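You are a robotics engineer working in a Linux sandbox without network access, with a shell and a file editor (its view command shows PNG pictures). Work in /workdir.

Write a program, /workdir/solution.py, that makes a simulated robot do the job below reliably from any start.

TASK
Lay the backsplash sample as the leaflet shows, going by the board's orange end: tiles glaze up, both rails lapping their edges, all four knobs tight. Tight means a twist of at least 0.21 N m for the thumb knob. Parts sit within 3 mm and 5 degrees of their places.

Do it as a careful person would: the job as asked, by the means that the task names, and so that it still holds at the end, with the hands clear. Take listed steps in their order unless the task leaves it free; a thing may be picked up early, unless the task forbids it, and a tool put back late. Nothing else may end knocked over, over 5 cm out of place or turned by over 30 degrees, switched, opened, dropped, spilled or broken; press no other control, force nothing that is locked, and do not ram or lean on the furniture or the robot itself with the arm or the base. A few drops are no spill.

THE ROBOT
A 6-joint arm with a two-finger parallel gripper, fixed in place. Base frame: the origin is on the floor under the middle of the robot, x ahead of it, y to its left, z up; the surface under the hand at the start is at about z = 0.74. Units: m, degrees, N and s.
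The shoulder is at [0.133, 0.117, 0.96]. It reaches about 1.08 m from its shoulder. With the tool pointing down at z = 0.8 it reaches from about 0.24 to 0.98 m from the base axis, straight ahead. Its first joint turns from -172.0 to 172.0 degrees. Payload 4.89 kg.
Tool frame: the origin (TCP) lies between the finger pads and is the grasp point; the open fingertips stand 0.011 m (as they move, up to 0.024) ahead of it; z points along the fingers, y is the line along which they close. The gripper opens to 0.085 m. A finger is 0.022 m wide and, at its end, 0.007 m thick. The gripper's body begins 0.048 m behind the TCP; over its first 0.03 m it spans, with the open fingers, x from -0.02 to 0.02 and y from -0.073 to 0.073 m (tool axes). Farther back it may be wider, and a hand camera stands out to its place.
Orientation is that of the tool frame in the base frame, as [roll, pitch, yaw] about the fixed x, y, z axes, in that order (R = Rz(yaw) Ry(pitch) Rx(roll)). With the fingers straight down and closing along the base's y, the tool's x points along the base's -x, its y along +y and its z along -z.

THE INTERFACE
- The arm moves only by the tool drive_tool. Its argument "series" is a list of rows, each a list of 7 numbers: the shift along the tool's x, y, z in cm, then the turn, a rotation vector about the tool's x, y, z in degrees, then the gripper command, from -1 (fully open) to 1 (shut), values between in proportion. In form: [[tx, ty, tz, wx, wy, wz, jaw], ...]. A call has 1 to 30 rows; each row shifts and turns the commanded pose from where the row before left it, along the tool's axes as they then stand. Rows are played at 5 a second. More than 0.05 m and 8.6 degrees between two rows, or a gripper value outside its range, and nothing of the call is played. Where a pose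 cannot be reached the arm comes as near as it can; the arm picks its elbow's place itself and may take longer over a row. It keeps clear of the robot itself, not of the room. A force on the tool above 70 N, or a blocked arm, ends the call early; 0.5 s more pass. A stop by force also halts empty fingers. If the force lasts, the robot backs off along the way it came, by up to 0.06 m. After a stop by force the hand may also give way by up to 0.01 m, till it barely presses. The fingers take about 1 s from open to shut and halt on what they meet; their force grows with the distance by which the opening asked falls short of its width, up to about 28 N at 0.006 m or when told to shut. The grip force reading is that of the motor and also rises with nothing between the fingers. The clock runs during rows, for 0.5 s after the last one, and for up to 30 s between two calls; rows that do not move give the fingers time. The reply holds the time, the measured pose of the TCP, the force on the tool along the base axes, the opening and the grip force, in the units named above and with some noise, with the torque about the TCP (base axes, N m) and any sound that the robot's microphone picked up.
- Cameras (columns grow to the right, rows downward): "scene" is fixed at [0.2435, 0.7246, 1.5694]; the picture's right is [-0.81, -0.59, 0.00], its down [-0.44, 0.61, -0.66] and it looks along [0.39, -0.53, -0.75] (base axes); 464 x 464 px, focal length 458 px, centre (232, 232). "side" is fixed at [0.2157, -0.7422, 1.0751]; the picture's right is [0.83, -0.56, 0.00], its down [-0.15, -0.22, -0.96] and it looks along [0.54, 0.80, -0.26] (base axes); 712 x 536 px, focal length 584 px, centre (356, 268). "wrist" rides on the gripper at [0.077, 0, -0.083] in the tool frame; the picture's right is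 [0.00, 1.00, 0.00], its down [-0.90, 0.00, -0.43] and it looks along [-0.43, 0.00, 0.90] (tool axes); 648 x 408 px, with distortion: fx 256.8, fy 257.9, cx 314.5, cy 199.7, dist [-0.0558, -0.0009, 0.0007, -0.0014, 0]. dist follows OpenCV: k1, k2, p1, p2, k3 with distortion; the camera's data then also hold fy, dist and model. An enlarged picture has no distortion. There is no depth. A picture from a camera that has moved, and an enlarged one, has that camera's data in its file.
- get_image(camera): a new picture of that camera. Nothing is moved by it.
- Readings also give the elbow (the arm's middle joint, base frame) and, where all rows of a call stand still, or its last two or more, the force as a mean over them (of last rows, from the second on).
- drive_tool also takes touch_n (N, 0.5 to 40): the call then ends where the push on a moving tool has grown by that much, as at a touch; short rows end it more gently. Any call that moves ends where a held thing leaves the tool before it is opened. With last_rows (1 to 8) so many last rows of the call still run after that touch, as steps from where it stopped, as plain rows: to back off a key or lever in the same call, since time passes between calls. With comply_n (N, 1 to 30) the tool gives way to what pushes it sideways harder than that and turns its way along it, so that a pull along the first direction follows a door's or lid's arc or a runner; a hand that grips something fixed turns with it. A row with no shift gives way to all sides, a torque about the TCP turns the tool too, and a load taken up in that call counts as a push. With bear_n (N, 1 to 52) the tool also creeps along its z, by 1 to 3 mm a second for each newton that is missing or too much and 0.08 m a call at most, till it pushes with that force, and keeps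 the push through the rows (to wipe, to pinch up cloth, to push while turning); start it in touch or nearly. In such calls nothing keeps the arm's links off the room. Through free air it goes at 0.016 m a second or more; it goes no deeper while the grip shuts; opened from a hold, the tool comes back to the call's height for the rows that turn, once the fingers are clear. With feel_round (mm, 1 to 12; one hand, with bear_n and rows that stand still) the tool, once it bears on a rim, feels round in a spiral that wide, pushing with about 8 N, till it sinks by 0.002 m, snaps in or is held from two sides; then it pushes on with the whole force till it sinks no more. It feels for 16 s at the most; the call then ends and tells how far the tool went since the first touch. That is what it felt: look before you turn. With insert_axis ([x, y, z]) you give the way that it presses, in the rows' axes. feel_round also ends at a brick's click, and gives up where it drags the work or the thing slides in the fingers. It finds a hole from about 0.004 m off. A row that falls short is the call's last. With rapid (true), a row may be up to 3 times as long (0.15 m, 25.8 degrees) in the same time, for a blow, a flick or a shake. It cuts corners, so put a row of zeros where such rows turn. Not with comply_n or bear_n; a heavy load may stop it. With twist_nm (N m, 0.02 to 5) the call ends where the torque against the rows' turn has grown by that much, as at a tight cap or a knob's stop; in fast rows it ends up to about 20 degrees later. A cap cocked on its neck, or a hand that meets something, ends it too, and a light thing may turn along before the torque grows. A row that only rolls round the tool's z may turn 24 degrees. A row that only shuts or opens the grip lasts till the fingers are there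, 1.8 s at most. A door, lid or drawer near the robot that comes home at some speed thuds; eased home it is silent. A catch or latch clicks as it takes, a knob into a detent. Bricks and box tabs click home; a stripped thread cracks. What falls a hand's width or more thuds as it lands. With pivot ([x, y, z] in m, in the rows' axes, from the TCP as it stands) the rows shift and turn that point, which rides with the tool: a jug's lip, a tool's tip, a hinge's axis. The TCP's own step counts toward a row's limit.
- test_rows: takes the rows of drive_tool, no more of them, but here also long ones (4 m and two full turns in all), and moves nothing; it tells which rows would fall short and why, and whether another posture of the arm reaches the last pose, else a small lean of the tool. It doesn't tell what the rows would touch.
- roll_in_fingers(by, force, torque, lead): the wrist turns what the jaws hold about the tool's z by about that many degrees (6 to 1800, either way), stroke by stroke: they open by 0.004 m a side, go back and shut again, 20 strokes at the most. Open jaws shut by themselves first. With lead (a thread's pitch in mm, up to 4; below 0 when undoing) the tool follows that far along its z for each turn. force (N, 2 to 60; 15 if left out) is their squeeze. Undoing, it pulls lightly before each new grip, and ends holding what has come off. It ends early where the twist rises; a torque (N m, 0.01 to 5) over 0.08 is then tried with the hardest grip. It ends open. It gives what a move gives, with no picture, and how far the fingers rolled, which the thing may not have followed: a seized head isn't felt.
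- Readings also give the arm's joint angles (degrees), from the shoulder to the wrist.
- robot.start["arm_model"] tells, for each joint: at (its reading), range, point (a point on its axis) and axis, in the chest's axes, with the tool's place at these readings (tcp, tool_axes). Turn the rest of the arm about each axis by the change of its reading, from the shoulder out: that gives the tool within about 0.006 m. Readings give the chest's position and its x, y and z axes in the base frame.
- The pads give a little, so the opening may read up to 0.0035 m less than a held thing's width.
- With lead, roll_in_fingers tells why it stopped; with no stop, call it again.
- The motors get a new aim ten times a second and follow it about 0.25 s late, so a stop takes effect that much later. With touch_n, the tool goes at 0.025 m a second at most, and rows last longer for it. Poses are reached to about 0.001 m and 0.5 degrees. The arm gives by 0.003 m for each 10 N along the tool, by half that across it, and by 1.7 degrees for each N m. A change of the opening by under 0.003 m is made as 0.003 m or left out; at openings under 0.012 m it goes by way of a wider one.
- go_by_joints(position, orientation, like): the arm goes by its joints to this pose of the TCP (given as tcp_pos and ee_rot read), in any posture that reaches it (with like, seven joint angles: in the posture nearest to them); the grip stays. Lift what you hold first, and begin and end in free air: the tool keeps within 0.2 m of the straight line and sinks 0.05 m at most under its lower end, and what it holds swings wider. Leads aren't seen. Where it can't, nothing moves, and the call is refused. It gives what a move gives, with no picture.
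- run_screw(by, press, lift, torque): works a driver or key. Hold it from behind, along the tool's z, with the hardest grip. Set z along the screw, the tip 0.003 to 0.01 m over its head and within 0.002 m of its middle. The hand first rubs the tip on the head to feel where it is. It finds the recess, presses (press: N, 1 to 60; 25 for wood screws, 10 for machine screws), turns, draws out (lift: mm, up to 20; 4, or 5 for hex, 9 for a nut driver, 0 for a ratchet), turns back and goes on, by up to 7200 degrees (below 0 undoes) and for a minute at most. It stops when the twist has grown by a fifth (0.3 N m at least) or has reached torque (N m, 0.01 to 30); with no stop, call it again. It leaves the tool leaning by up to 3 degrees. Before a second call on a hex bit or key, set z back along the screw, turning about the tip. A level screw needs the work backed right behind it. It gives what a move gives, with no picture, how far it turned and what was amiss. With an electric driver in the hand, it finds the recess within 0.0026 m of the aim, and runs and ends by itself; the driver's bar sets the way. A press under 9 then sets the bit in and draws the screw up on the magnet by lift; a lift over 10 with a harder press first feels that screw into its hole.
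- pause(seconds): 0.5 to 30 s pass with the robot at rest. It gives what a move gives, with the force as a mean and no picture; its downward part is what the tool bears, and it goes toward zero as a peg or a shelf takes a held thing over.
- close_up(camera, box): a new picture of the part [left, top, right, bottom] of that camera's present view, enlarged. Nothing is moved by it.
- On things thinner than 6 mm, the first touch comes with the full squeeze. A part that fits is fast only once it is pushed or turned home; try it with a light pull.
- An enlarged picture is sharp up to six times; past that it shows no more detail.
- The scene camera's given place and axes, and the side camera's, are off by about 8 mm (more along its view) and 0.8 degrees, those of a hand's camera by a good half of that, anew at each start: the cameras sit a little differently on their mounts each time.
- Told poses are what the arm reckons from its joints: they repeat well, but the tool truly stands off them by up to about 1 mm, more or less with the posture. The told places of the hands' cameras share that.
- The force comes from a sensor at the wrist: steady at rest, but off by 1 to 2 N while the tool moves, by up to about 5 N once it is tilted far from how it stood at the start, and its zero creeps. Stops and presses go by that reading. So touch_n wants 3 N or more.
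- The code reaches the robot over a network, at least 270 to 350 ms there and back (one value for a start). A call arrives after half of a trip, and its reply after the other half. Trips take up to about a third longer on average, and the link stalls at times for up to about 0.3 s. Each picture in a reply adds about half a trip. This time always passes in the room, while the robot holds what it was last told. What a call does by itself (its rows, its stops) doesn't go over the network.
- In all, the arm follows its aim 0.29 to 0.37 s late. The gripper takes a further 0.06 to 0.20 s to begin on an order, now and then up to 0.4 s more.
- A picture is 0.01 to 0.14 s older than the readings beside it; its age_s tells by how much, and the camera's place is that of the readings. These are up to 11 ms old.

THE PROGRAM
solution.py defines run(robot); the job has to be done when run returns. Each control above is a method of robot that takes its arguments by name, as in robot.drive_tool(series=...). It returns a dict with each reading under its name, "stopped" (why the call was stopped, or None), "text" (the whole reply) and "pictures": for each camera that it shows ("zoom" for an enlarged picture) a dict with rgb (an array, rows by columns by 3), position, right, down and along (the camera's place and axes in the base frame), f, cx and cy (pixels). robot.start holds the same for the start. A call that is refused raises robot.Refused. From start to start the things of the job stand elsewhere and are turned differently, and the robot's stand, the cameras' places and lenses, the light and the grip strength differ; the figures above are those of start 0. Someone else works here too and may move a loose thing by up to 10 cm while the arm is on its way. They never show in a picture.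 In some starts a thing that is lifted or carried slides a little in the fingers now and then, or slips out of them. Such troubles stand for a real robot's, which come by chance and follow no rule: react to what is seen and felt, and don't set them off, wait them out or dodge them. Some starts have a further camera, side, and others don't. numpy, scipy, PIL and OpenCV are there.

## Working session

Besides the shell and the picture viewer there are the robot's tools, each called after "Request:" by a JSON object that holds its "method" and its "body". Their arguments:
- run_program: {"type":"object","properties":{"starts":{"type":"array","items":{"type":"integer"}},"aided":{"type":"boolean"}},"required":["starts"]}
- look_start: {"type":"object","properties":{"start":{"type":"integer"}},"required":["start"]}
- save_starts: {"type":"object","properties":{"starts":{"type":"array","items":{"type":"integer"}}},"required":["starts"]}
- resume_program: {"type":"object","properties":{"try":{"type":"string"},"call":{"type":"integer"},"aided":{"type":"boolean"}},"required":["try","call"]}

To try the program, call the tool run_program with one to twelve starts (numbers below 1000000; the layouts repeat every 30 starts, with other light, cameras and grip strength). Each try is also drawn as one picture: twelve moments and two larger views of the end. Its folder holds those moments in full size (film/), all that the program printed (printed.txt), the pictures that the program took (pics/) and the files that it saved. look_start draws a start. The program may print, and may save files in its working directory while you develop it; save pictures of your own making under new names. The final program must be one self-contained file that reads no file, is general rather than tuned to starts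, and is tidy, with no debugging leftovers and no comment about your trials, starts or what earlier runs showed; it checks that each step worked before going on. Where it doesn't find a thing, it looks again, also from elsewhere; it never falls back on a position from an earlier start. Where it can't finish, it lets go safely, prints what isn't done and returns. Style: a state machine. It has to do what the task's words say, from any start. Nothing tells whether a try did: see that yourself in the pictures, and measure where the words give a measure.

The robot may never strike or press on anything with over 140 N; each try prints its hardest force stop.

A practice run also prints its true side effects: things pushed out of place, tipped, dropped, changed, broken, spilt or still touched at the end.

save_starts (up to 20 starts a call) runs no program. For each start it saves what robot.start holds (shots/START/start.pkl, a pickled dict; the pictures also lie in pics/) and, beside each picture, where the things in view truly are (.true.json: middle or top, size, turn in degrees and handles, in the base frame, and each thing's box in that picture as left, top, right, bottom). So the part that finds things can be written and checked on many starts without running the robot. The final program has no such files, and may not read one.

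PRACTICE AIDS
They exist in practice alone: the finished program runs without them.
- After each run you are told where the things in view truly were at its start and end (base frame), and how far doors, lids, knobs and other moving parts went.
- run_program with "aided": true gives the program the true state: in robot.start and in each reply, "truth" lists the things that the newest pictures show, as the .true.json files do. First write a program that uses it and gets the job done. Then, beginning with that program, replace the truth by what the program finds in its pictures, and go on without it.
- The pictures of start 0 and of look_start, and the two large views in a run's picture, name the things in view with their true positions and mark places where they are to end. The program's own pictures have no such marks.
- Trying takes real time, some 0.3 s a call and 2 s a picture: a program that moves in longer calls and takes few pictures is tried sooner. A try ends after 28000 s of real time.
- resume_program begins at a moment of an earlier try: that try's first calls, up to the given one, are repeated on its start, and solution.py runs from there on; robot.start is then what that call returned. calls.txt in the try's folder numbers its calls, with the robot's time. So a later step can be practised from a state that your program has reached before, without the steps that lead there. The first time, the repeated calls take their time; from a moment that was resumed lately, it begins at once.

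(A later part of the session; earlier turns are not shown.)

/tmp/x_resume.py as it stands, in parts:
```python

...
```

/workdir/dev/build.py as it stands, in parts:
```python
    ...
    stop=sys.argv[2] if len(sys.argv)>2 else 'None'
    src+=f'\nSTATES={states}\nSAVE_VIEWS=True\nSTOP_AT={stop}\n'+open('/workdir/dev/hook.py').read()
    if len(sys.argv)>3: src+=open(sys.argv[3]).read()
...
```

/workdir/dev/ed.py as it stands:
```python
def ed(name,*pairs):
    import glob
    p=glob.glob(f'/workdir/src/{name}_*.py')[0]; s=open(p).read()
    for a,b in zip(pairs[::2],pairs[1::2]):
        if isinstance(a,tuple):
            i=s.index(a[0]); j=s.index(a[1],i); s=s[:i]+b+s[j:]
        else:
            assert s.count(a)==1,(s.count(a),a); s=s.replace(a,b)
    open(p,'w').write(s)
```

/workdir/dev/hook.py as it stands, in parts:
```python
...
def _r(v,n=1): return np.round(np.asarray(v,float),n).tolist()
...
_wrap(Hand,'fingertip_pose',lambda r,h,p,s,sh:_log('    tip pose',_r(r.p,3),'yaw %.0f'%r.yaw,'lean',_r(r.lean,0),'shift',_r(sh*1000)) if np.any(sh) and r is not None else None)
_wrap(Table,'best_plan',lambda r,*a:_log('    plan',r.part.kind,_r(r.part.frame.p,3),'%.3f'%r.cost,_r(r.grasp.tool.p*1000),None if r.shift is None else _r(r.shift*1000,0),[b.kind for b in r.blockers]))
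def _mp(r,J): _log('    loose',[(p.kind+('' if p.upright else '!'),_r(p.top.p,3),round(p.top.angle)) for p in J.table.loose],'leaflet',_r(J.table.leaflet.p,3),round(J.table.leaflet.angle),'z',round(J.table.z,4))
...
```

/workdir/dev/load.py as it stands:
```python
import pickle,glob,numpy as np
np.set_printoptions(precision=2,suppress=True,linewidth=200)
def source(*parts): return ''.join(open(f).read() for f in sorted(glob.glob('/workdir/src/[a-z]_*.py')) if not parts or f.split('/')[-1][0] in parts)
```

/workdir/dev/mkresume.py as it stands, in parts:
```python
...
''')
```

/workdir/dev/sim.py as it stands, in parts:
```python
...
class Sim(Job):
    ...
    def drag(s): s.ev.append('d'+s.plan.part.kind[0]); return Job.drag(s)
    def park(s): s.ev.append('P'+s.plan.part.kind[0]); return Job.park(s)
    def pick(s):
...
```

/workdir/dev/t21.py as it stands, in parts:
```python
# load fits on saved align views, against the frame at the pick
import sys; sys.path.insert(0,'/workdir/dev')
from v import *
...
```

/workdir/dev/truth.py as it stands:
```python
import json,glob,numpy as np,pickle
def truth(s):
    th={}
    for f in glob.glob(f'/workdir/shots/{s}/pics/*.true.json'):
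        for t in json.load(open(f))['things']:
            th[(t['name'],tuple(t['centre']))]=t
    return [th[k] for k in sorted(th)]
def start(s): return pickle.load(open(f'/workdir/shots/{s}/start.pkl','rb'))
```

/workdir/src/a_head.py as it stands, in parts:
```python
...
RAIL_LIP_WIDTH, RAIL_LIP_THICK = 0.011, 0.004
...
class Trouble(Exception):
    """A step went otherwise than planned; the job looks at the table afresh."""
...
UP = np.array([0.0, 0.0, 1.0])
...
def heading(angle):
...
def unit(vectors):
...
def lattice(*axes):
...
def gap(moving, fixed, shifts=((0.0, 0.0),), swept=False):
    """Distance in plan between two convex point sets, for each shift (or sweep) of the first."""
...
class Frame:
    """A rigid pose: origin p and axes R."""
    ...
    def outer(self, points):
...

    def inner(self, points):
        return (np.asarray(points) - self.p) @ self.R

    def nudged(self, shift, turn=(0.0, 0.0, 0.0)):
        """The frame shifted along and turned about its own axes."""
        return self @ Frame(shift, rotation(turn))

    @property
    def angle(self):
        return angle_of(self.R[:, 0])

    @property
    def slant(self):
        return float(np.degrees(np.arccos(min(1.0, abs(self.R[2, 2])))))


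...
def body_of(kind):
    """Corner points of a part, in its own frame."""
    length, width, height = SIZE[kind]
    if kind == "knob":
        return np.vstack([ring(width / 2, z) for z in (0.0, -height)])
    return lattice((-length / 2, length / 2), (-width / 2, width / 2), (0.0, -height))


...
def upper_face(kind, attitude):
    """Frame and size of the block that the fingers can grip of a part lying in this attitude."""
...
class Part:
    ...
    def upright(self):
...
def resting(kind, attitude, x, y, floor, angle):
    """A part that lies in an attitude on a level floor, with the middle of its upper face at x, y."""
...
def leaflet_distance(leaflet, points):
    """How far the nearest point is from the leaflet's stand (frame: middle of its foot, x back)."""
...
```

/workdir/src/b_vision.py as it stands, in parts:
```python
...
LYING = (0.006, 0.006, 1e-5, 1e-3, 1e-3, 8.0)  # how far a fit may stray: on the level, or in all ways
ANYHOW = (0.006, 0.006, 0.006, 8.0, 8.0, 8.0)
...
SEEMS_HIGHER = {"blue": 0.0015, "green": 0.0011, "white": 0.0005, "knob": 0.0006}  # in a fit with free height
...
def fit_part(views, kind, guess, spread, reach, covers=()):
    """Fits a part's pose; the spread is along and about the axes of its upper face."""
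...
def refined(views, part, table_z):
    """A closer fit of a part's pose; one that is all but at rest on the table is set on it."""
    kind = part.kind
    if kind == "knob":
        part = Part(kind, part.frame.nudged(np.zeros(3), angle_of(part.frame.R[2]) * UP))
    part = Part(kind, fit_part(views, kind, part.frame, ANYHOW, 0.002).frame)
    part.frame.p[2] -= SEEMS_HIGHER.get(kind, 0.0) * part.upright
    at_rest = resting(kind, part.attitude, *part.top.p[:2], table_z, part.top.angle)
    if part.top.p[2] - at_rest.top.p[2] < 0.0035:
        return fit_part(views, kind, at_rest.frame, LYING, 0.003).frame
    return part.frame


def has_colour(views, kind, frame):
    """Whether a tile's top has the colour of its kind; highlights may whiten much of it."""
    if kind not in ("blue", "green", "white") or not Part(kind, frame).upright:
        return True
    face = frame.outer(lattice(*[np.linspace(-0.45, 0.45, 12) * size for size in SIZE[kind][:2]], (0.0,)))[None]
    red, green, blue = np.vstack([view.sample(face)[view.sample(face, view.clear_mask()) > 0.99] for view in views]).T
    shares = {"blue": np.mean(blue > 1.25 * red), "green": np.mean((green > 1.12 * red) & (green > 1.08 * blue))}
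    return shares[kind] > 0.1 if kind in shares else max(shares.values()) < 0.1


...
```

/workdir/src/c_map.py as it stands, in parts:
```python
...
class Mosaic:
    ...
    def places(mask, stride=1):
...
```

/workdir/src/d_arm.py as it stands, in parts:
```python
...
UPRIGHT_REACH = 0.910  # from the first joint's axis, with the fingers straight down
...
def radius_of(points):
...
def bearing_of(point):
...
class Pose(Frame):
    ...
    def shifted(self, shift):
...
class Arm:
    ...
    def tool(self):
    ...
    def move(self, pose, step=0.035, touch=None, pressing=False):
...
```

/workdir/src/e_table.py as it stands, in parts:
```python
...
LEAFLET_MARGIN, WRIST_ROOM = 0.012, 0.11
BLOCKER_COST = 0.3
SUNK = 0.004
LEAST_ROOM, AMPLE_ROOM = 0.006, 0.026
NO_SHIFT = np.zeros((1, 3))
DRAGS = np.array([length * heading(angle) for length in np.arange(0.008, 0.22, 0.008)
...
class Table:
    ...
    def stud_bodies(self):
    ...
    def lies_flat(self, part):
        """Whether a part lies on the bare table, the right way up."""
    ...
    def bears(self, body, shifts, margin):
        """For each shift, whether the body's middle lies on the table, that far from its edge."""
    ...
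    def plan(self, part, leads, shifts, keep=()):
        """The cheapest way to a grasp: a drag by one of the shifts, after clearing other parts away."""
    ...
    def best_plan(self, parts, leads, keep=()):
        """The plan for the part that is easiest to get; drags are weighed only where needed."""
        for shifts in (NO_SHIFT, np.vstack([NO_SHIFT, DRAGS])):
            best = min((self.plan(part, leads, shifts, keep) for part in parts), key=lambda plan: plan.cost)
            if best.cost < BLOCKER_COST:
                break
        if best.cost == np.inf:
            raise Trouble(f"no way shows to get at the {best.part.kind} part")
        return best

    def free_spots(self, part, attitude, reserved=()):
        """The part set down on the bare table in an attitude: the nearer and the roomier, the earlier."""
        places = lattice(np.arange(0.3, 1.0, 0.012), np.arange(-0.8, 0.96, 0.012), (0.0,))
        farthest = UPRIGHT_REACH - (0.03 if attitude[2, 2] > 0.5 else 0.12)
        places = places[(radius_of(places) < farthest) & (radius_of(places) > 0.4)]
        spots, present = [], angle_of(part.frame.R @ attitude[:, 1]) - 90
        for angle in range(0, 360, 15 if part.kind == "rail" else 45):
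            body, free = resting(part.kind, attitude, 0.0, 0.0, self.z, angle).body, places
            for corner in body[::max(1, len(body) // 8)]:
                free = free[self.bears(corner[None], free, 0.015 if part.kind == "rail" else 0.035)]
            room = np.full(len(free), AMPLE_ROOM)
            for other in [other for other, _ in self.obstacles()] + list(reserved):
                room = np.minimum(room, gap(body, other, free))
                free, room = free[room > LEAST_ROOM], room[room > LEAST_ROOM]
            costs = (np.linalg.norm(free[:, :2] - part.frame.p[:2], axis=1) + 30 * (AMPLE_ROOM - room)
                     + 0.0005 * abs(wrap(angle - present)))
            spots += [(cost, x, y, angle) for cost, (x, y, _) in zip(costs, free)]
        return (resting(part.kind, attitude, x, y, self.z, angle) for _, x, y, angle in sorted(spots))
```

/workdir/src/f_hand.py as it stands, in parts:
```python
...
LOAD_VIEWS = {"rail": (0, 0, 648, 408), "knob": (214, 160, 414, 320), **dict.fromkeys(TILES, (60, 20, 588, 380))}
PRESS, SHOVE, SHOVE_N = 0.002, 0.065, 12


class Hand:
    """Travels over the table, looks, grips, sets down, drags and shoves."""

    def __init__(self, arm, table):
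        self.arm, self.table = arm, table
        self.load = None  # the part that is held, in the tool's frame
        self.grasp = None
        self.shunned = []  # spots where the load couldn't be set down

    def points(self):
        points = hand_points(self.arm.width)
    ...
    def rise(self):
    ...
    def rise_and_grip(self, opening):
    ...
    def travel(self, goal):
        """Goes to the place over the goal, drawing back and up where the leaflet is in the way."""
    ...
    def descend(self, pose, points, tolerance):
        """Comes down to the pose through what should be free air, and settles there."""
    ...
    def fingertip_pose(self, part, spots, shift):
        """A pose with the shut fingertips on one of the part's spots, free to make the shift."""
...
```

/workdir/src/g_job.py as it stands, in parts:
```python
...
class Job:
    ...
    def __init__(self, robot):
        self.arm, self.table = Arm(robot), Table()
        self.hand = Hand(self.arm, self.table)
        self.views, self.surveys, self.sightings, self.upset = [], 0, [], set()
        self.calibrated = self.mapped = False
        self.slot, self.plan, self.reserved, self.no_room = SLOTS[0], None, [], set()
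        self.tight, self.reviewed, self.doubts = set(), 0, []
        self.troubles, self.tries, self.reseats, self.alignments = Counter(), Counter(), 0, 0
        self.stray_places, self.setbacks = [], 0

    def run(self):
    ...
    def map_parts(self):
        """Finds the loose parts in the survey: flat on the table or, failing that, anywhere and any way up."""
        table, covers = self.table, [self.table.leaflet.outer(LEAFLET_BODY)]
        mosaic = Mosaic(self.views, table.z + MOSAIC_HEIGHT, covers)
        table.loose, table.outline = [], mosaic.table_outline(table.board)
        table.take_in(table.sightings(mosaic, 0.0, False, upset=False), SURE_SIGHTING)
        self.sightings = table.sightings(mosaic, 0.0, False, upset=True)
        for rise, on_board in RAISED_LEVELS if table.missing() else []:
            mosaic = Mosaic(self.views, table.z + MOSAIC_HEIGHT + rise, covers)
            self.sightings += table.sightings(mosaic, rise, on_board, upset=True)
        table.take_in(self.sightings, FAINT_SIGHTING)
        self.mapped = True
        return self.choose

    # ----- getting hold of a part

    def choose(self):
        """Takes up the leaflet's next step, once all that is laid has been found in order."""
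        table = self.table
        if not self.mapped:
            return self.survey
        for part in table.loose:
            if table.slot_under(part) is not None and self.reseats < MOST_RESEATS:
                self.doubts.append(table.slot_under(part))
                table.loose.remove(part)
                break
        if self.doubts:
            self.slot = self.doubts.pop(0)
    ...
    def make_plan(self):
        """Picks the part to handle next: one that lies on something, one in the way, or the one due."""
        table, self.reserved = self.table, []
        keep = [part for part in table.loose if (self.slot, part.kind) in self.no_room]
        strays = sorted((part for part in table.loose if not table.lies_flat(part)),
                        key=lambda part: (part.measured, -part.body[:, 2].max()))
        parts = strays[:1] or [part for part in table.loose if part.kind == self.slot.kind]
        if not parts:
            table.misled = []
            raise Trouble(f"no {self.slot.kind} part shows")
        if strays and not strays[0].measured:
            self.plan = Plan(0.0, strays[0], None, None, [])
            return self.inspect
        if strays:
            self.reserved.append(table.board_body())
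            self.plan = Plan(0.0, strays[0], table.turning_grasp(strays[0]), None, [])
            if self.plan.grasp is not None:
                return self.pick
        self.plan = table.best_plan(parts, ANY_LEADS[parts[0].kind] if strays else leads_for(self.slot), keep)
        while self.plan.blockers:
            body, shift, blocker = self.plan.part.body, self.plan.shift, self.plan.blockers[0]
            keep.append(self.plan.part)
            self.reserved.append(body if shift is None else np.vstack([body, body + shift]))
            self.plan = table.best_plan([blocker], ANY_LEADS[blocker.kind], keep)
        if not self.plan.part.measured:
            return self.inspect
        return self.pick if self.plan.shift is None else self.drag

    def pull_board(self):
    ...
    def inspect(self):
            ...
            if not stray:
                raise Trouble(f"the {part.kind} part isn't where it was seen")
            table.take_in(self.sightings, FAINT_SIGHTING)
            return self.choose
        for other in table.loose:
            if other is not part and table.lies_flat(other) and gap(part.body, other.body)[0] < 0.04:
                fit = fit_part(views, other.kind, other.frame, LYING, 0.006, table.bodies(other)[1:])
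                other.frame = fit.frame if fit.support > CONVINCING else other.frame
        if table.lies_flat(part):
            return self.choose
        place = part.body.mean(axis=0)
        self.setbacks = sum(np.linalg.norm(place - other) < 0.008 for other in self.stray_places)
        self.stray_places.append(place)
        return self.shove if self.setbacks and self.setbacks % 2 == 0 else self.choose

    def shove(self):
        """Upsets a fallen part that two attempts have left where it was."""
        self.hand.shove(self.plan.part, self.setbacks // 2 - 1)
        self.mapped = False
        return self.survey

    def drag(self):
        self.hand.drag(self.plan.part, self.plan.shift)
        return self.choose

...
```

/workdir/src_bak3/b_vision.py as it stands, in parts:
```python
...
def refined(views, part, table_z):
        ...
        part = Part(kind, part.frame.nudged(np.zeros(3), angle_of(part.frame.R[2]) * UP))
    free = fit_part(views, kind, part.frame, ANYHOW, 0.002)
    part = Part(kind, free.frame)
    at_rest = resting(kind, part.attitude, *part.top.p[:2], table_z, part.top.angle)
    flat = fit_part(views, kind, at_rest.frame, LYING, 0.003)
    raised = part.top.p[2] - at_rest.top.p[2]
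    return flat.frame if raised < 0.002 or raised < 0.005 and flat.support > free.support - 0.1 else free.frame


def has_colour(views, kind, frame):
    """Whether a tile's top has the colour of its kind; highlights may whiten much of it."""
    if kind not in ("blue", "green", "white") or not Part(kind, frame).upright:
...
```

```bash
cd /workdir && grep -v "fit board\|choose\|find_board\|measure_board\|cpu\|loose" runs/020_start132/log.txt | cut -c1-200 | head -120
```

```text
 1384.0 survey 11 rail call 0
 1429.5 map_parts 11 rail call 21
 1429.5 make_plan 11 rail call 21
 1429.5 inspect 11 rail call 21
 1465.5     search rail v [10, 11, 12, 13] sup 0.97 from [0.916, -0.008, 0.791] 93 to [0.9303, -0.0082, 0.7969] 92.8 up [0.01, -0.75, 0.66] low 23.4
 1465.5 shove 11 rail call 29
 1465.5     tip pose [0.957, -0.007, 0.819] yaw -87 lean [0.0, 0.0] shift [-64.9, -3.2, 0.0]
 1465.5     tip pose [0.882, -0.011, 0.819] yaw -87 lean [0.0, 0.0] shift [64.9, 3.2, 0.0]
 1465.5     tip pose [0.915, 0.182, 0.819] yaw -87 lean [0.0, 0.0] shift [3.2, -64.9, 0.0]
 1465.5     tip pose [0.933, -0.198, 0.819] yaw -87 lean [0.0, 0.0] shift [-3.2, 64.9, 0.0]
 1487.7     settle [-0.57, -0.11, -0.2] max 0.58
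 1494.1 survey 11 rail call 34
 1538.8 map_parts 11 rail call 55
 1538.8 make_plan 11 rail call 55
 1538.8 inspect 11 rail call 55
 1578.2     search rail v [24, 25, 26, 27] sup 0.99 from [0.872, -0.012, 0.791] 95 to [0.8874, -0.009, 0.7959] 93.7 up [0.0, -0.75, 0.67] low 24.7
 1578.2 make_plan 11 rail call 63
 1578.2 TROUBLE make_plan no way shows to get at the rail part w 0.0853
 1578.2 recover 11 rail call 63
 1590.8 survey 11 rail call 64
 1634.0 map_parts 11 rail call 84
 1634.0 make_plan 11 rail call 84
 1634.0 inspect 11 rail call 84
 1675.9     search rail v [38, 39, 40, 41] sup 1.00 from [0.872, -0.008, 0.791] 93 to [0.8873, -0.009, 0.7961] 93.7 up [-0.0, -0.75, 0.66] low 24.5
 1675.9 make_plan 11 rail call 92
 1675.9 TROUBLE make_plan no way shows to get at the rail part w 0.0853
 1675.9 recover 11 rail call 92
 1689.7 survey 11 rail call 93
 1732.0 map_parts 11 rail call 113
 1732.0 make_plan 11 rail call 113
 1732.0 inspect 11 rail call 113
 1764.8     search rail v [52, 53, 54, 55] sup 0.99 from [0.872, -0.012, 0.791] 95 to [0.8873, -0.0092, 0.7963] 93.7 up [-0.0, -0.75, 0.66] low 24.8
 1764.8 shove 11 rail call 121
 1764.8     tip pose [0.914, -0.008, 0.819] yaw -86 lean [0.0, 0.0] shift [-64.9, -4.1, 0.0]
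 1764.8     tip pose [0.838, -0.012, 0.819] yaw -86 lean [0.0, 0.0] shift [64.9, 4.1, 0.0]
 1764.8     tip pose [0.869, 0.18, 0.819] yaw -86 lean [0.0, 0.0] shift [4.1, -64.9, 0.0]
 1764.8     tip pose [0.893, -0.199, 0.819] yaw -86 lean [0.0, 0.0] shift [-4.1, 64.9, 0.0]
 1785.8     settle [-0.09, -0.16, 0.6] max 0.18
 1792.1 survey 11 rail call 126
 1836.3 map_parts 11 rail call 147
 1836.3 make_plan 11 rail call 147
 1836.3 inspect 11 rail call 147
 1876.2     search rail v [66, 67, 68, 69] sup 0.99 from [0.824, -0.012, 0.805] 100 to [0.8426, -0.0121, 0.796] 100.9 up [-0.0, -0.75, 0.66] low 24.7
 1876.2 make_plan 11 rail call 155
 1876.2 TROUBLE make_plan no way shows to get at the rail part w 0.0853
 1876.2 recover 11 rail call 155
 1891.5 survey 11 rail call 156
 1934.5 map_parts 11 rail call 176
 1934.5 make_plan 11 rail call 176
 1934.5 inspect 11 rail call 176
 1973.2     search rail v [80, 81, 82, 83] sup 0.99 from [0.824, -0.016, 0.805] 101 to [0.8427, -0.0121, 0.796] 100.9 up [0.0, -0.75, 0.66] low 24.7
 1973.2 make_plan 11 rail call 184
 1973.2 TROUBLE make_plan no way shows to get at the rail part w 0.0853
 1973.2 recover 11 rail call 184
 1987.9 survey 11 rail call 185
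 2029.8 map_parts 11 rail call 205
 2029.8 make_plan 11 rail call 205
 2029.8 inspect 11 rail call 205
 2066.8     search rail v [94, 95, 96, 97] sup 0.99 from [0.824, -0.016, 0.805] 101 to [0.843, -0.0122, 0.7953] 100.9 up [0.0, -0.74, 0.67] low 23.9
 2066.8 shove 11 rail call 213
 2066.8     tip pose [0.869, -0.007, 0.818] yaw -79 lean [0.0, 0.0] shift [-63.8, -12.3, 0.0]
 2066.8     tip pose [0.795, -0.021, 0.818] yaw -79 lean [0.0, 0.0] shift [63.8, 12.3, 0.0]
 2066.8     tip pose [0.801, 0.173, 0.818] yaw -79 lean [0.0, 0.0] shift [12.3, -63.8, 0.0]
 2066.8     tip pose [0.873, -0.2, 0.818] yaw -79 lean [0.0, 0.0] shift [-12.3, 63.8, 0.0]
 2088.2     settle [0.45, -0.05, -0.33] max 0.45
 2092.8 survey 11 rail call 218
 2137.0 map_parts 11 rail call 239
 2137.0 make_plan 11 rail call 239
 2137.0 inspect 11 rail call 239
 2173.1     search rail v [108, 109, 110, 111] sup 0.97 from [0.82, -0.012, 0.805] 101 to [0.8375, -0.0136, 0.7952] 100.1 up [0.0, -0.74, 0.67] low 23.8
 2173.1 make_plan 11 rail call 247
 2173.1 TROUBLE make_plan no way shows to get at the rail part w 0.0848
 2173.1 recover 11 rail call 247
 2183.6 survey 11 rail call 248
 2226.2 map_parts 11 rail call 268
 2226.2 make_plan 11 rail call 268
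 2226.2 inspect 11 rail call 268
 2259.3     search rail v [122, 123, 124, 125] sup 0.98 from [0.816, -0.016, 0.805] 99 to [0.8375, -0.0134, 0.7953] 100.1 up [-0.0, -0.74, 0.67] low 24.1
 2259.3 shove 11 rail call 276
 2259.3     tip pose [0.863, -0.009, 0.818] yaw -80 lean [0.0, 0.0] shift [-64.0, -11.4, 0.0]
 2259.3     tip pose [0.789, -0.022, 0.818] yaw -80 lean [0.0, 0.0] shift [64.0, 11.4, 0.0]
 2259.3     tip pose [0.798, 0.173, 0.818] yaw -80 lean [0.0, 0.0] shift [11.4, -64.0, 0.0]
 2259.3     tip pose [0.865, -0.202, 0.818] yaw -80 lean [0.0, 0.0] shift [-11.4, 64.0, 0.0]
 2278.0     settle [-0.31, 0.54, -0.05] max 0.62
 2284.3 survey 11 rail call 281
 2329.2 map_parts 11 rail call 302
 2329.2 make_plan 11 rail call 302
 2329.2 inspect 11 rail call 302
 2360.2     search rail v [136, 137, 138, 139] sup 0.99 from [0.832, -0.012, 0.805] 101 to [0.8345, -0.0139, 0.7896] 100.1 up [0.0, -0.02, 1.0] low 32.1
 2360.2 make_plan 11 rail call 310
 2360.2     plan rail [0.834, -0.014, 0.79] 0.004 [0.0, 0.0, 14.3] None []
 2360.2 pick 11 rail call 310
 2380.1     fit rail v [140] sup 1.00 d [0.0, -0.29, 0.0] [0.0, 0.0, -0.0] at [0.8348, -0.0139, 0.7897] 100.1
 2385.5     settle [0.29, -0.01, -0.33] max 0.35
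 2390.0     picked rail [0.0, 0.0, 14.3] up [0.0, 0.0, 1.0] w 0.0344 [-0.0, 0.0, 14.7]
 2390.0 park 11 rail call 318
 2401.9     feel -0.25 xy [0.5, 0.2] F [-1.2, 0.3, -0.4] T [-0.01, -0.33, -0.04]
 2405.7 review 11 rail call 323
 2414.8     fit liner v [141, 142] sup 1.00 d [-0.8, -0.65, 0.0] [-0.0, -0.0, -0.16] at [0.841, -0.0064, 0.7731] 2.5
 2414.8     fit blue v [141, 142] sup 1.00 d [0.24, 0.05, -0.0] [0.0, 0.0, -0.05] at [0.8375, 0.0869, 0.7731] -87.4
 2414.8     fit blue v [141, 142] sup 1.00 d [-0.08, 0.64, 0.0] [0.0, 0.0, 0.36] at [0.8468, -0.0985, 0.7731] -86.9
 2414.8     fit green v [141, 142] sup 0.94 d [-0.55, -0.56, 0.0] [-0.0, -0.0, -0.1] at [0.8905, 0.1177, 0.7731] -87.4
 2414.8     fit green v [141, 142] sup 0.94 d [-0.28, -0.06, 0.0] [0.0, 0.0, -0.26] at [0.7837, 0.0574, 0.7731] -87.6
 2414.8     fit green v [141, 142] sup 1.00 d [-0.35, -0.29, -0.0] [-0.0, 0.0, -0.14] at [0.8707, -0.0427, 0.7731] 2.6
 2414.8     fit green v [141, 142] sup 1.00 d [-0.94, -0.38, -0.0] [0.0, -0.0, -0.41] at [0.8204, -0.1553, 0.7731] 2.3
 2414.8     fit white v [141, 142] sup 1.00 d [0.23, -0.09, -0.0] [-0.0, 0.0, 0.78] at [0.8677, 0.0334, 0.7731] 3.5
 2414.8     fit white v [141, 142] sup 1.00 d [-0.08, 0.32, -0.0] [-0.0, -0.0, 0.2] at [0.8073, 0.1411, 0.7731] 2.9
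 2414.8     fit white v [141, 142] sup 1.00 d [-0.27, 0.09, 0.0] [-0.0, -0.0, 0.18] at [0.9025, -0.1233, 0.7731] -87.1
 2414.8     fit white v [141, 142] sup 1.00 d [0.34, 0.02, -0.0] [-0.0, -0.0, 0.89] at [0.79, -0.0741, 0.7731] -86.4
 2414.8 make_plan 11 rail call 328
 2414.8     plan rail [0.812, 0.256, 0.757] 0.021 [40.0, -0.0, 14.3] None []
 2414.8 inspect 11 rail call 328
 2432.6     search rail v [143, 144, 145, 146] sup 0.97 from [0.812, 0.256, 0.757] -177 to [0.8071, 0.2537, 0.7571] -177.7 up [0.0, 0.0, 1.0] low -0.0
 2432.6 make_plan 11 rail call 336
 2432.6     plan rail [0.807, 0.254, 0.757] 0.021 [40.0, -0.0, 14.3] None []
 2432.6 pick 11 rail call 336
 2450.1     fit rail v [147] sup 0.14 d [0.0, -1.29, -0.0] [-0.0, 0.0, -0.21] at [0.807, 0.255, 0.7571] -177.9
 2450.1 TROUBLE pick the rail part is no longer in its place w 0.04
 2450.1 recover 11 rail call 339
 2452.7 survey 11 rail call 340
```

View /workdir/runs/020_start132/film.png

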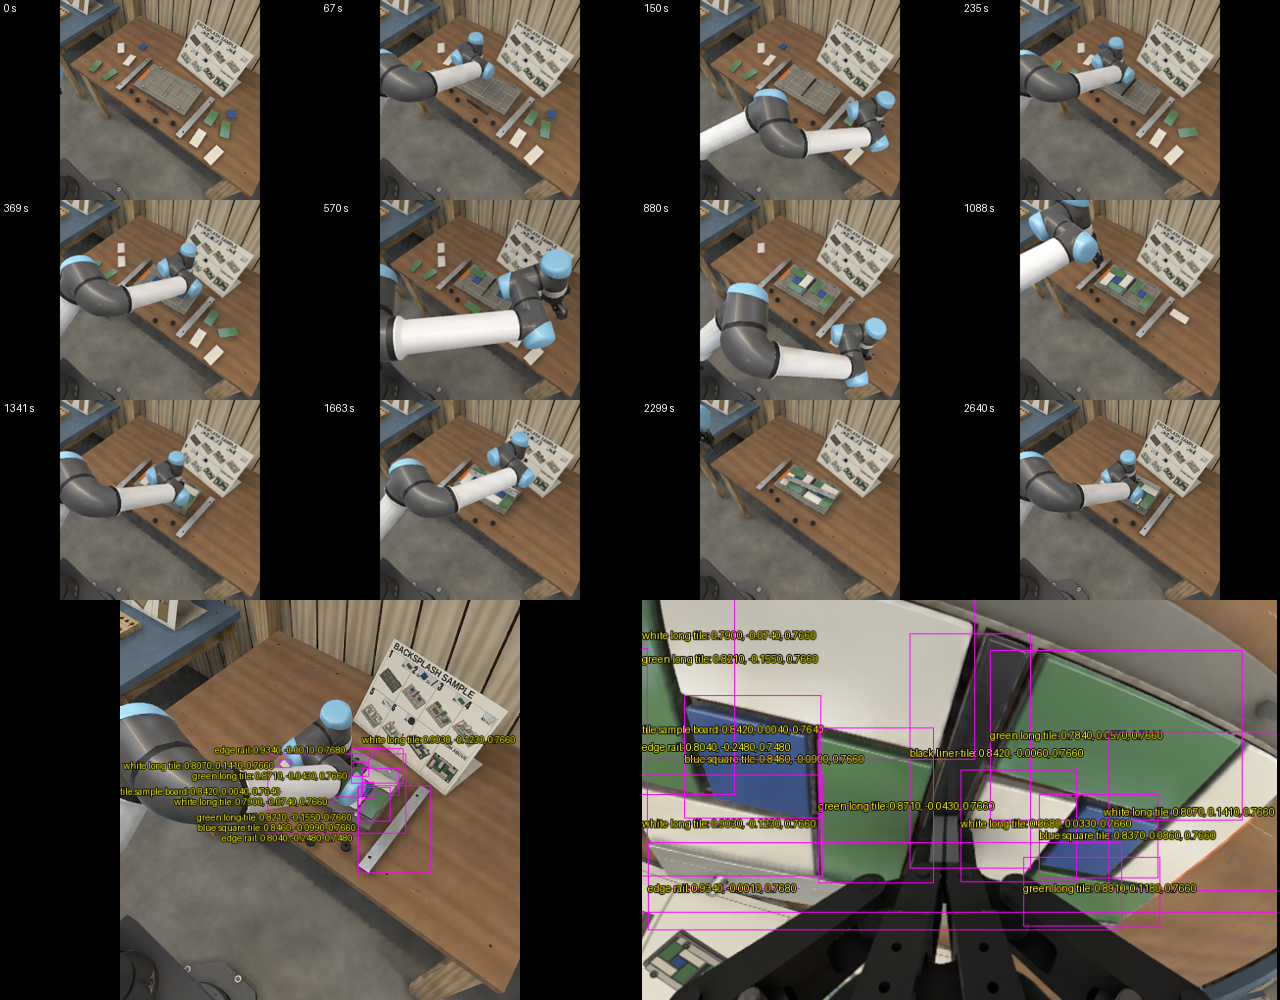

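```bash
cd /workdir && for r in 020_start132 019_start139 019_start131 019_start123 019_start121; do echo $r; grep -B3 -A12 "TROUBLE pick" runs/$r/log.txt | grep "fit \(rail\|green\|blue\|white\)\|TROUBLE\|loose\|settle" | cut -c1-420 | head -5; done
```

```text
020_start132
 2450.1     fit rail v [147] sup 0.14 d [0.0, -1.29, -0.0] [-0.0, 0.0, -0.21] at [0.807, 0.255, 0.7571] -177.9
 2450.1 TROUBLE pick the rail part is no longer in its place w 0.04
 2498.4     loose [('rail', [0.808, -0.248, 0.757], 180), ('knob', [0.656, 0.094, 0.757], 0), ('rail', [0.872, 0.248, 0.757], -177), ('knob', [0.662, -0.17, 0.757], 0), ('knob', [0.682, 0.17, 0.757], 0), ('knob', [0.614, -0.082, 0.757], 0)] leaflet [1.044, -0.1, 0.74] -13 z 0.7401
019_start139
  325.6     fit rail v [38] sup 0.06 d [-0.02, -0.49, -0.0] [0.0, -0.0, -2.0] at [0.7791, 0.2993, 0.7572] 178.7
  325.6 TROUBLE pick the rail part is no longer in its place w 0.0405
  375.4     loose [('white', [0.676, -0.308, 0.753], 10), ('white', [0.696, -0.444, 0.753], 69), ('white', [0.816, 0.4, 0.753], 45), ('white', [0.896, 0.508, 0.753], 95), ('green', [0.856, -0.28, 0.753], 0), ('rail', [0.744, 0.312, 0.757], -179), ('blue', [1.052, 0.284, 0.753], 20), ('green', [0.656, 0.392, 0.753], 88), ('green', [0.664, 0.568, 0.753], 145), ('green', [0.808, -0.424, 0.753], 95), ('rail', [0.828, -0.
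019_start131
  548.0     fit green v [59] sup 0.29 d [2.19, -0.89, 0.0] [-0.0, -0.0, 1.42] at [0.7814, 0.45, 0.753] 91.2
  548.0 TROUBLE pick the green part is no longer in its place w 0.0564
  599.5     loose [('white', [0.684, 0.572, 0.753], 24), ('white', [0.568, -0.368, 0.753], 7), ('white', [0.668, 0.436, 0.753], 95), ('white', [0.596, -0.248, 0.753], 0), ('rail', [0.628, -0.148, 0.757], -4), ('rail', [0.66, 0.344, 0.757], -179), ('green', [0.784, -0.388, 0.753], 33), ('knob', [0.538, 0.052, 0.757], 0), ('knob', [0.53, -0.078, 0.757], 0), ('green', [0.82, 0.512, 0.753], 86), ('knob', [0.562, 0.158, 0
019_start123
  151.4     fit blue v [19] sup 0.00 d [0.0, 0.0, 0.0] [0.0, 0.0, 0.0] at [0.8385, -0.2747, 0.7528] 55.6
  151.4 TROUBLE pick the blue part is no longer in its place w 0.0565
  195.6     loose [('blue', [0.788, -0.336, 0.753], 55), ('white', [0.524, -0.412, 0.753], 79), ('white', [0.68, 0.428, 0.753], 12), ('white', [0.556, -0.256, 0.753], 7), ('white', [0.704, 0.56, 0.753], 38), ('rail', [0.644, 0.352, 0.757], -178), ('green', [0.672, -0.392, 0.753], 7), ('rail', [0.708, -0.148, 0.757], -1), ('green', [0.688, -0.264, 0.753], 26), ('blue', [0.952, 0.464, 0.753], 80), ('green', [0.568, 0.5
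019_start121
  140.7     fit white v [19] sup 1.00 d [0.03, 0.05, 0.0] [0.0, -0.0, 0.01] at [0.7883, 0.3874, 0.7529] 4.7
  147.1     settle [-0.03, -0.09, 0.11] max 0.13
  151.4 TROUBLE pick the white part isn't in the fingers as it should be w 0.0
  199.3     loose [('white', [0.652, -0.436, 0.753], 83), ('blue', [0.984, -0.184, 0.753], 0), ('white', [0.808, 0.46, 0.753], 0), ('white', [0.86, 0.388, 0.753], 5), ('white', [0.68, -0.3, 0.753], 81), ('blue', [0.996, 0.396, 0.753], 0), ('green', [0.8, -0.272, 0.753], 0), ('rail', [0.748, -0.204, 0.757], 1), ('green', [0.66, 0.404, 0.753], 136), ('green', [0.736, 0.552, 0.753], 148), ('green', [0.824, -0.38, 0.753]
```

```bash
cd /workdir && cat > /tmp/e2.py <<'E'
import sys; sys.path.insert(0,'/workdir/dev')
from ed import ed
ed('a','''    return lattice((-length / 2, length / 2), (-width / 2, width / 2), (0.0, -height))
''','''    section = [(-width / 2, 0.0), (-width / 2, -height), (width / 2, 0.0)]
    if kind == "rail":
        section += [(width / 2, -RAIL_LIP_THICK), (width / 2 - RAIL_LIP_WIDTH, -height)]
    else:
        section += [(width / 2, -height)]
    return np.array([(end * length / 2, y, z) for end in (-1, 1) for y, z in section])
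''',
'''    @property
    def top(self):''','''    @property
    def tipped(self):
        """Whether it is a rail that has rolled onto its lip."""
        return self.kind == "rail" and self.frame.R[2, 1] < -0.5

    @property
    def top(self):''')
ed('b',('''    part = Part(kind, fit_part(views, kind, part.frame, ANYHOW, 0.002).frame)''','''def has_colour'''),
'''    free = fit_part(views, kind, part.frame, ANYHOW, 0.002)
    part = Part(kind, free.frame)
    part.frame.p[2] -= SEEMS_HIGHER.get(kind, 0.0) * part.upright
    at_rest = resting(kind, part.attitude, *part.top.p[:2], table_z, part.top.angle)
    fit = fit_part(views, kind, at_rest.frame, LYING, 0.003)
    plainly_tilted = part.top.slant > 20 and fit.support < free.support - 0.15
    return fit.frame if part.top.p[2] - at_rest.top.p[2] < 0.0035 and not plainly_tilted else part.frame


''')
ed('e','''        if best.cost == np.inf:
            raise Trouble(f"no way shows to get at the {best.part.kind} part")
''','',
'''"""The plan for the part that is easiest to get; drags are weighed only where needed."""''','''"""The plan for the part that is easiest to get; it has no grasp if none is to be had."""''',
'''    def free_spots(''','''    def shoves(self, part):
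        """The shifts by which a part may be shoved; first those that pass the studs and roll it upright."""
        body, outward = part.body, heading(bearing_of(part.frame.p))
        rated = []
        for turn in (90, 270, 0, 180):
            shift = SHOVE * heading(part.top.angle + turn)
            if (self.bears(body, shift[None], 0.04)[0] and leaflet_distance(self.leaflet, body + shift) > LEAFLET_MARGIN
                    and radius_of(part.frame.p + shift) < max(UPRIGHT_REACH, radius_of(part.frame.p))):
                barred = any(gap(body, stud, [shift / 3], swept=True)[0] < 0 for stud in self.stud_bodies())
                rated.append((barred, turn % 180 == 0, shift @ (part.frame.R[:, 2] + 0.2 * outward), turn, shift))
        return [rating[-1] for rating in sorted(rated)]

    def free_spots(''',
"SUNK = 0.004\n","SUNK = 0.004\nSHOVE = 0.06\n")
ed('f',"PRESS, SHOVE, SHOVE_N = 0.002, 0.065, 12","PRESS, SHOVE_N = 0.002, 9",
"couldn't be set down\n","couldn't be set down\n        self.shoved = []  # places where parts were shoved\n")
s=open('/workdir/src/f_hand.py').read(); s=s[:s.index('    def shove(self')]+'''    def shove(self, part):
        """Sweeps the shut fingertips across a part's crest: another way each time that it has stayed put."""
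        top, width = part.top, upper_face(part.kind, part.attitude)[1][1]
        crest = max(top.outer([(0.0, side * width / 2, 0.0) for side in (1, -1)]), key=lambda point: point[2])
        sweeps = []
        for shift in self.table.shoves(part):
            start = crest - (max((crest - part.body) @ unit(shift)) + 0.02) * unit(shift)
            pose = self.fingertip_pose(part, [top.inner(start - depth * UP) for depth in (0.007, 0.004)], shift)
            sweeps += [] if pose is None else [(pose, shift)]
        if not sweeps:
            raise Trouble(f"no way shows to get at the {part.kind} part")
        pose, shift = sweeps[visits(self.shoved, part) % len(sweeps)]
        self.rise_and_grip(0.0)
        self.travel(pose)
        self.descend(pose, np.zeros((1, 3)), 0.001)
        self.arm.move(pose.shifted(shift), 0.004, SHOVE_N)
        self.rise()


'''
s=s.replace('''class Hand:''','''def visits(places, part):
    """Notes the part's place among the places. Tells how often it had been noted before."""
    places.append(part.body.mean(axis=0))
    return sum(np.linalg.norm(places[-1] - place) < 0.006 for place in places[:-1])


class Hand:''')
open('/workdir/src/f_hand.py','w').write(s)
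ed('g',"        self.stray_places, self.setbacks = [], 0\n","        self.attempted = []\n",
('''        if table.lies_flat(part):
            return self.choose
        place =''','''    def drag(self):'''),
'''        return self.choose

    def approach(self):
        """Grips or drags the planned part; it is shoved if it gives no grip, or two attempts left it in place."""
        if self.plan.grasp is None or visits(self.attempted, self.plan.part) % 3 == 2:
            return self.shove
        return self.pick if self.plan.shift is None else self.drag

    def shove(self):
        self.hand.shove(self.plan.part)
        self.upset.add(self.plan.part.kind)
        self.mapped = False
        return self.survey

''',
'''            if self.plan.grasp is not None:
                return self.pick
''','''            if self.plan.grasp is not None or strays[0].tipped:
                return self.approach
''',
'''        if not self.plan.part.measured:
            return self.inspect
        return self.pick if self.plan.shift is None else self.drag
''','''        return self.approach if self.plan.part.measured else self.inspect
''')
p='/workdir/dev/hook.py'; s=open(p).read()
s=s.replace("'%.3f'%r.cost,_r(r.grasp.tool.p*1000)","'%.3f'%r.cost,r.grasp and _r(r.grasp.tool.p*1000)")
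open(p,'w').write(s)
E
tail -c 200 src/f_hand.py | cat -A | tail -4; python /tmp/e2.py && sed -n '/def make_plan/,/def pull_board/p' src/g_job.py; grep -n "body_of" src/*.py | cut -c1-170
```

```text
        self.arm.move(pose.shifted(shift), 0.004, SHOVE_N)$
        self.rise()$
$
$
    def make_plan(self):
        """Picks the part to handle next: one that lies on something, one in the way, or the one due."""
        table, self.reserved = self.table, []
        keep = [part for part in table.loose if (self.slot, part.kind) in self.no_room]
        strays = sorted((part for part in table.loose if not table.lies_flat(part)),
                        key=lambda part: (part.measured, -part.body[:, 2].max()))
        parts = strays[:1] or [part for part in table.loose if part.kind == self.slot.kind]
        if not parts:
            table.misled = []
            raise Trouble(f"no {self.slot.kind} part shows")
        if strays and not strays[0].measured:
            self.plan = Plan(0.0, strays[0], None, None, [])
            return self.inspect
        if strays:
            self.reserved.append(table.board_body())
            self.plan = Plan(0.0, strays[0], table.turning_grasp(strays[0]), None, [])
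            if self.plan.grasp is not None or strays[0].tipped:
                return self.approach
        self.plan = table.best_plan(parts, ANY_LEADS[parts[0].kind] if strays else leads_for(self.slot), keep)
        while self.plan.blockers:
            body, shift, blocker = self.plan.part.body, self.plan.shift, self.plan.blockers[0]
            keep.append(self.plan.part)
            self.reserved.append(body if shift is None else np.vstack([body, body + shift]))
            self.plan = table.best_plan([blocker], ANY_LEADS[blocker.kind], keep)
        return self.approach if self.plan.part.measured else self.inspect

    def pull_board(self):
src/a_head.py:154:def body_of(kind):
src/a_head.py:196:        return self.frame.outer(body_of(self.kind))
src/a_head.py:219:    return Part(kind, Frame(frame.p + (floor - frame.outer(body_of(kind))[:, 2].min()) * UP, frame.R))
src/c_map.py:134:        length, width, _ = np.ptp(body_of(kind) @ attitude, axis=0)
src/e_table.py:101:        return [self.seat(slot).outer(body_of(slot.kind)) for slot in self.laid if slot != but]
src/e_table.py:131:        for box in (BOARD_BODY, *[seat_of(slot).outer(body_of(slot.kind)) for slot in self.laid]):
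src/e_table.py:166:            gap(place[None], self.seat(slot).outer(body_of(slot.kind)))[0] < 0.015 for slot in black)
src/f_hand.py:30:        body = body_of(self.load.kind)
src/g_job.py:298:        marks = body_of(kind) * ([0.75, 0, 1] if kind == "rail" else 1)
```

```bash
cd /workdir && python dev/mkresume.py 019_start132 154 && python dev/build.py dev "lambda J: len(J.table.laid)==12 and J.slot==SLOTS[12]" /tmp/x_resume.py && python - <<'E'
p='/workdir/dev/sim.py'; s=open(p).read()
s=s.replace("    def park(s):","    def shove(s):\n        s.ev.append('S'+s.plan.part.kind[0]); p=s.plan.part; sh=s.table.shoves(p); s.hand.shove(p); p.frame=Frame(p.frame.p+.6*sh[0],p.frame.R); p.measured=False; return s.choose\n    def park(s):")
open(p,'w').write(s)
E
OMP_NUM_THREADS=1 timeout 560 python dev/sim.py 0 1 | cut -c1-150
```

```text
['align', 'approach', 'calibrate', 'check', 'check_knob', 'choose', 'drag', 'find_board', 'finish', 'give_up', 'inspect', 'lower', 'make_plan', 'map_parts', 'measure_board', 'park', 'pick', 'pull_board', 'recover', 'review', 'shove', 'survey', 'thread', 'turn_knob']
2043 lines
2
(0, 0) Pr db dg OK   4
(1, 0) Pw db Pr db OK   6
(2, 0) db db dw OK   3
(3, 0) db OK   2
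(4, 0) db Pw db OK   4
(5, 0) pull Pg db Pw db dg dw OK   4
(6, 0) pull db Pg db dw OK   3
(7, 0) db Pw db dg dw OK   4
(8, 0) db OK   2
(9, 0) db db dg dw OK   3
(10, 0) db OK   2
(11, 0) db OK   2
(12, 0) Pg db Pw db dw OK   4
(13, 0) db dw OK   2
(14, 0) db OK   2
(15, 0) db dr OK   3
(16, 0) db db OK   3
(17, 0) db dw OK   2
(18, 0) Pw db dg dw OK   2
(19, 0) pull db Pr Pw db dw OK   5
(20, 0) db OK   1
(21, 0) db Pw db dw dr OK   3
(22, 0) pull db Pw db dg dw dr OK   4
(23, 0) db OK   2
(24, 0) db dw OK   2
(25, 0) db Pw db dg dw OK   4
(26, 0) db dw OK   2
(27, 0) db db OK   2
(28, 0) db db dg dr OK   3
(29, 0) Pr db dw OK   3
```

Request:
{"method": "resume_program", "body": {"try": "019_start132", "call": 640}}

```text
start 132: the program ran to its end; ended at 1969 s after 208 calls; force stops 0; side effects: none; picture: runs/021_start132/film.png
truly, at the start (base frame, m): tile sample board middle [0.842, 0.004, 0.764], turned -87.0 degrees; black liner tile middle [0.691, -0.033, 0.746], turned 1.0 degrees; blue square tile middle [1.035, 0.382, 0.746], turned -87.0 degrees; green long tile middle [0.692, 0.378, 0.746], turned -8.0 degrees; green long tile middle [0.683, 0.511, 0.746], turned 14.0 degrees; white long tile middle [0.871, 0.364, 0.746], turned 11.0 degrees; white long tile middle [0.924, 0.501, 0.746], turned -135.0 degrees; blue square tile middle [0.923, -0.404, 0.746], turned 30.0 degrees; white long tile middle [0.675, -0.329, 0.746], turned 2.0 degrees; white long tile middle [0.647, -0.442, 0.746], turned -11.0 degrees; green long tile middle [0.829, -0.323, 0.746], turned 3.0 degrees; green long tile middle [0.812, -0.421, 0.746], turned 22.0 degrees; edge rail middle [0.807, 0.254, 0.748], turned -178.0 degrees; edge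 rail middle [0.782, -0.25, 0.748], turned -4.0 degrees; thumb knob middle [0.682, 0.17, 0.748], turned 112.0 degrees; thumb knob middle [0.656, 0.094, 0.748], turned -90.0 degrees
truly, at the end (base frame, m): tile sample board middle [0.842, 0.004, 0.764], turned -87.0 degrees; black liner tile middle [0.842, -0.006, 0.766], turned 93.0 degrees; blue square tile middle [0.847, -0.099, 0.766], turned -87.0 degrees; green long tile middle [0.871, -0.043, 0.766], turned 3.0 degrees; green long tile middle [0.784, 0.057, 0.766], turned 92.0 degrees; white long tile middle [0.868, 0.033, 0.766], turned 3.0 degrees; white long tile middle [0.79, -0.074, 0.766], turned 93.0 degrees; blue square tile middle [0.838, 0.087, 0.766], turned 92.0 degrees; white long tile middle [0.903, -0.123, 0.766], turned 93.0 degrees; white long tile middle [0.808, 0.141, 0.766], turned 3.0 degrees; green long tile middle [0.821, -0.155, 0.766], turned -178.0 degrees; green long tile middle [0.891, 0.118, 0.766], turned -87.0 degrees; edge rail middle [0.934, -0.001, 0.768], turned 92.0 degrees; edge rail middle [0.805, -0.236, 0.748], turned -180.0 degrees; thumb knob middle [0.682, 0.17, 0.748], turned 112.0 degrees; thumb knob middle [0.656, 0.094, 0.748], turned -90.0 degrees
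pick: the rail part is no longer in its place
dev stop
```

```bash
cd /workdir && grep "shove\|search" runs/021_start132/log.txt | cut -c1-170; python dev/build.py dev "lambda J: False" | tail -1
```

```text
 1466.3     search rail v [10, 11, 12, 13] sup 0.96 from [0.916, -0.012, 0.791] 93 to [0.9305, -0.0081, 0.7965] 92.8 up [0.01, -0.75, 0.66] low 31.4
 1466.3 shove 11 rail call 29
 1574.1     search rail v [24, 25, 26, 27] sup 1.00 from [0.88, -0.012, 0.78] 90 to [0.8917, -0.0091, 0.7963] 90.6 up [-0.0, -0.75, 0.66] low 33.1
 1574.1 shove 11 rail call 63
 1684.1     search rail v [38, 39, 40, 41] sup 0.96 from [0.884, -0.008, 0.805] 91 to [0.8892, -0.0092, 0.7896] 90.6 up [-0.0, -0.02, 1.0] low 32.0
 1755.7     search rail v [45, 46, 47, 48] sup 0.95 from [0.808, 0.256, 0.757] -178 to [0.8069, 0.2537, 0.7571] -177.7 up [0.0, 0.0, 1.0] low -0.0
 1849.5     search rail v [62, 63, 64, 65] sup 0.96 from [0.872, 0.248, 0.757] -177 to [0.8669, 0.2468, 0.7571] -177.8 up [0.0, 0.0, 1.0] low -0.0
2034 lines
```

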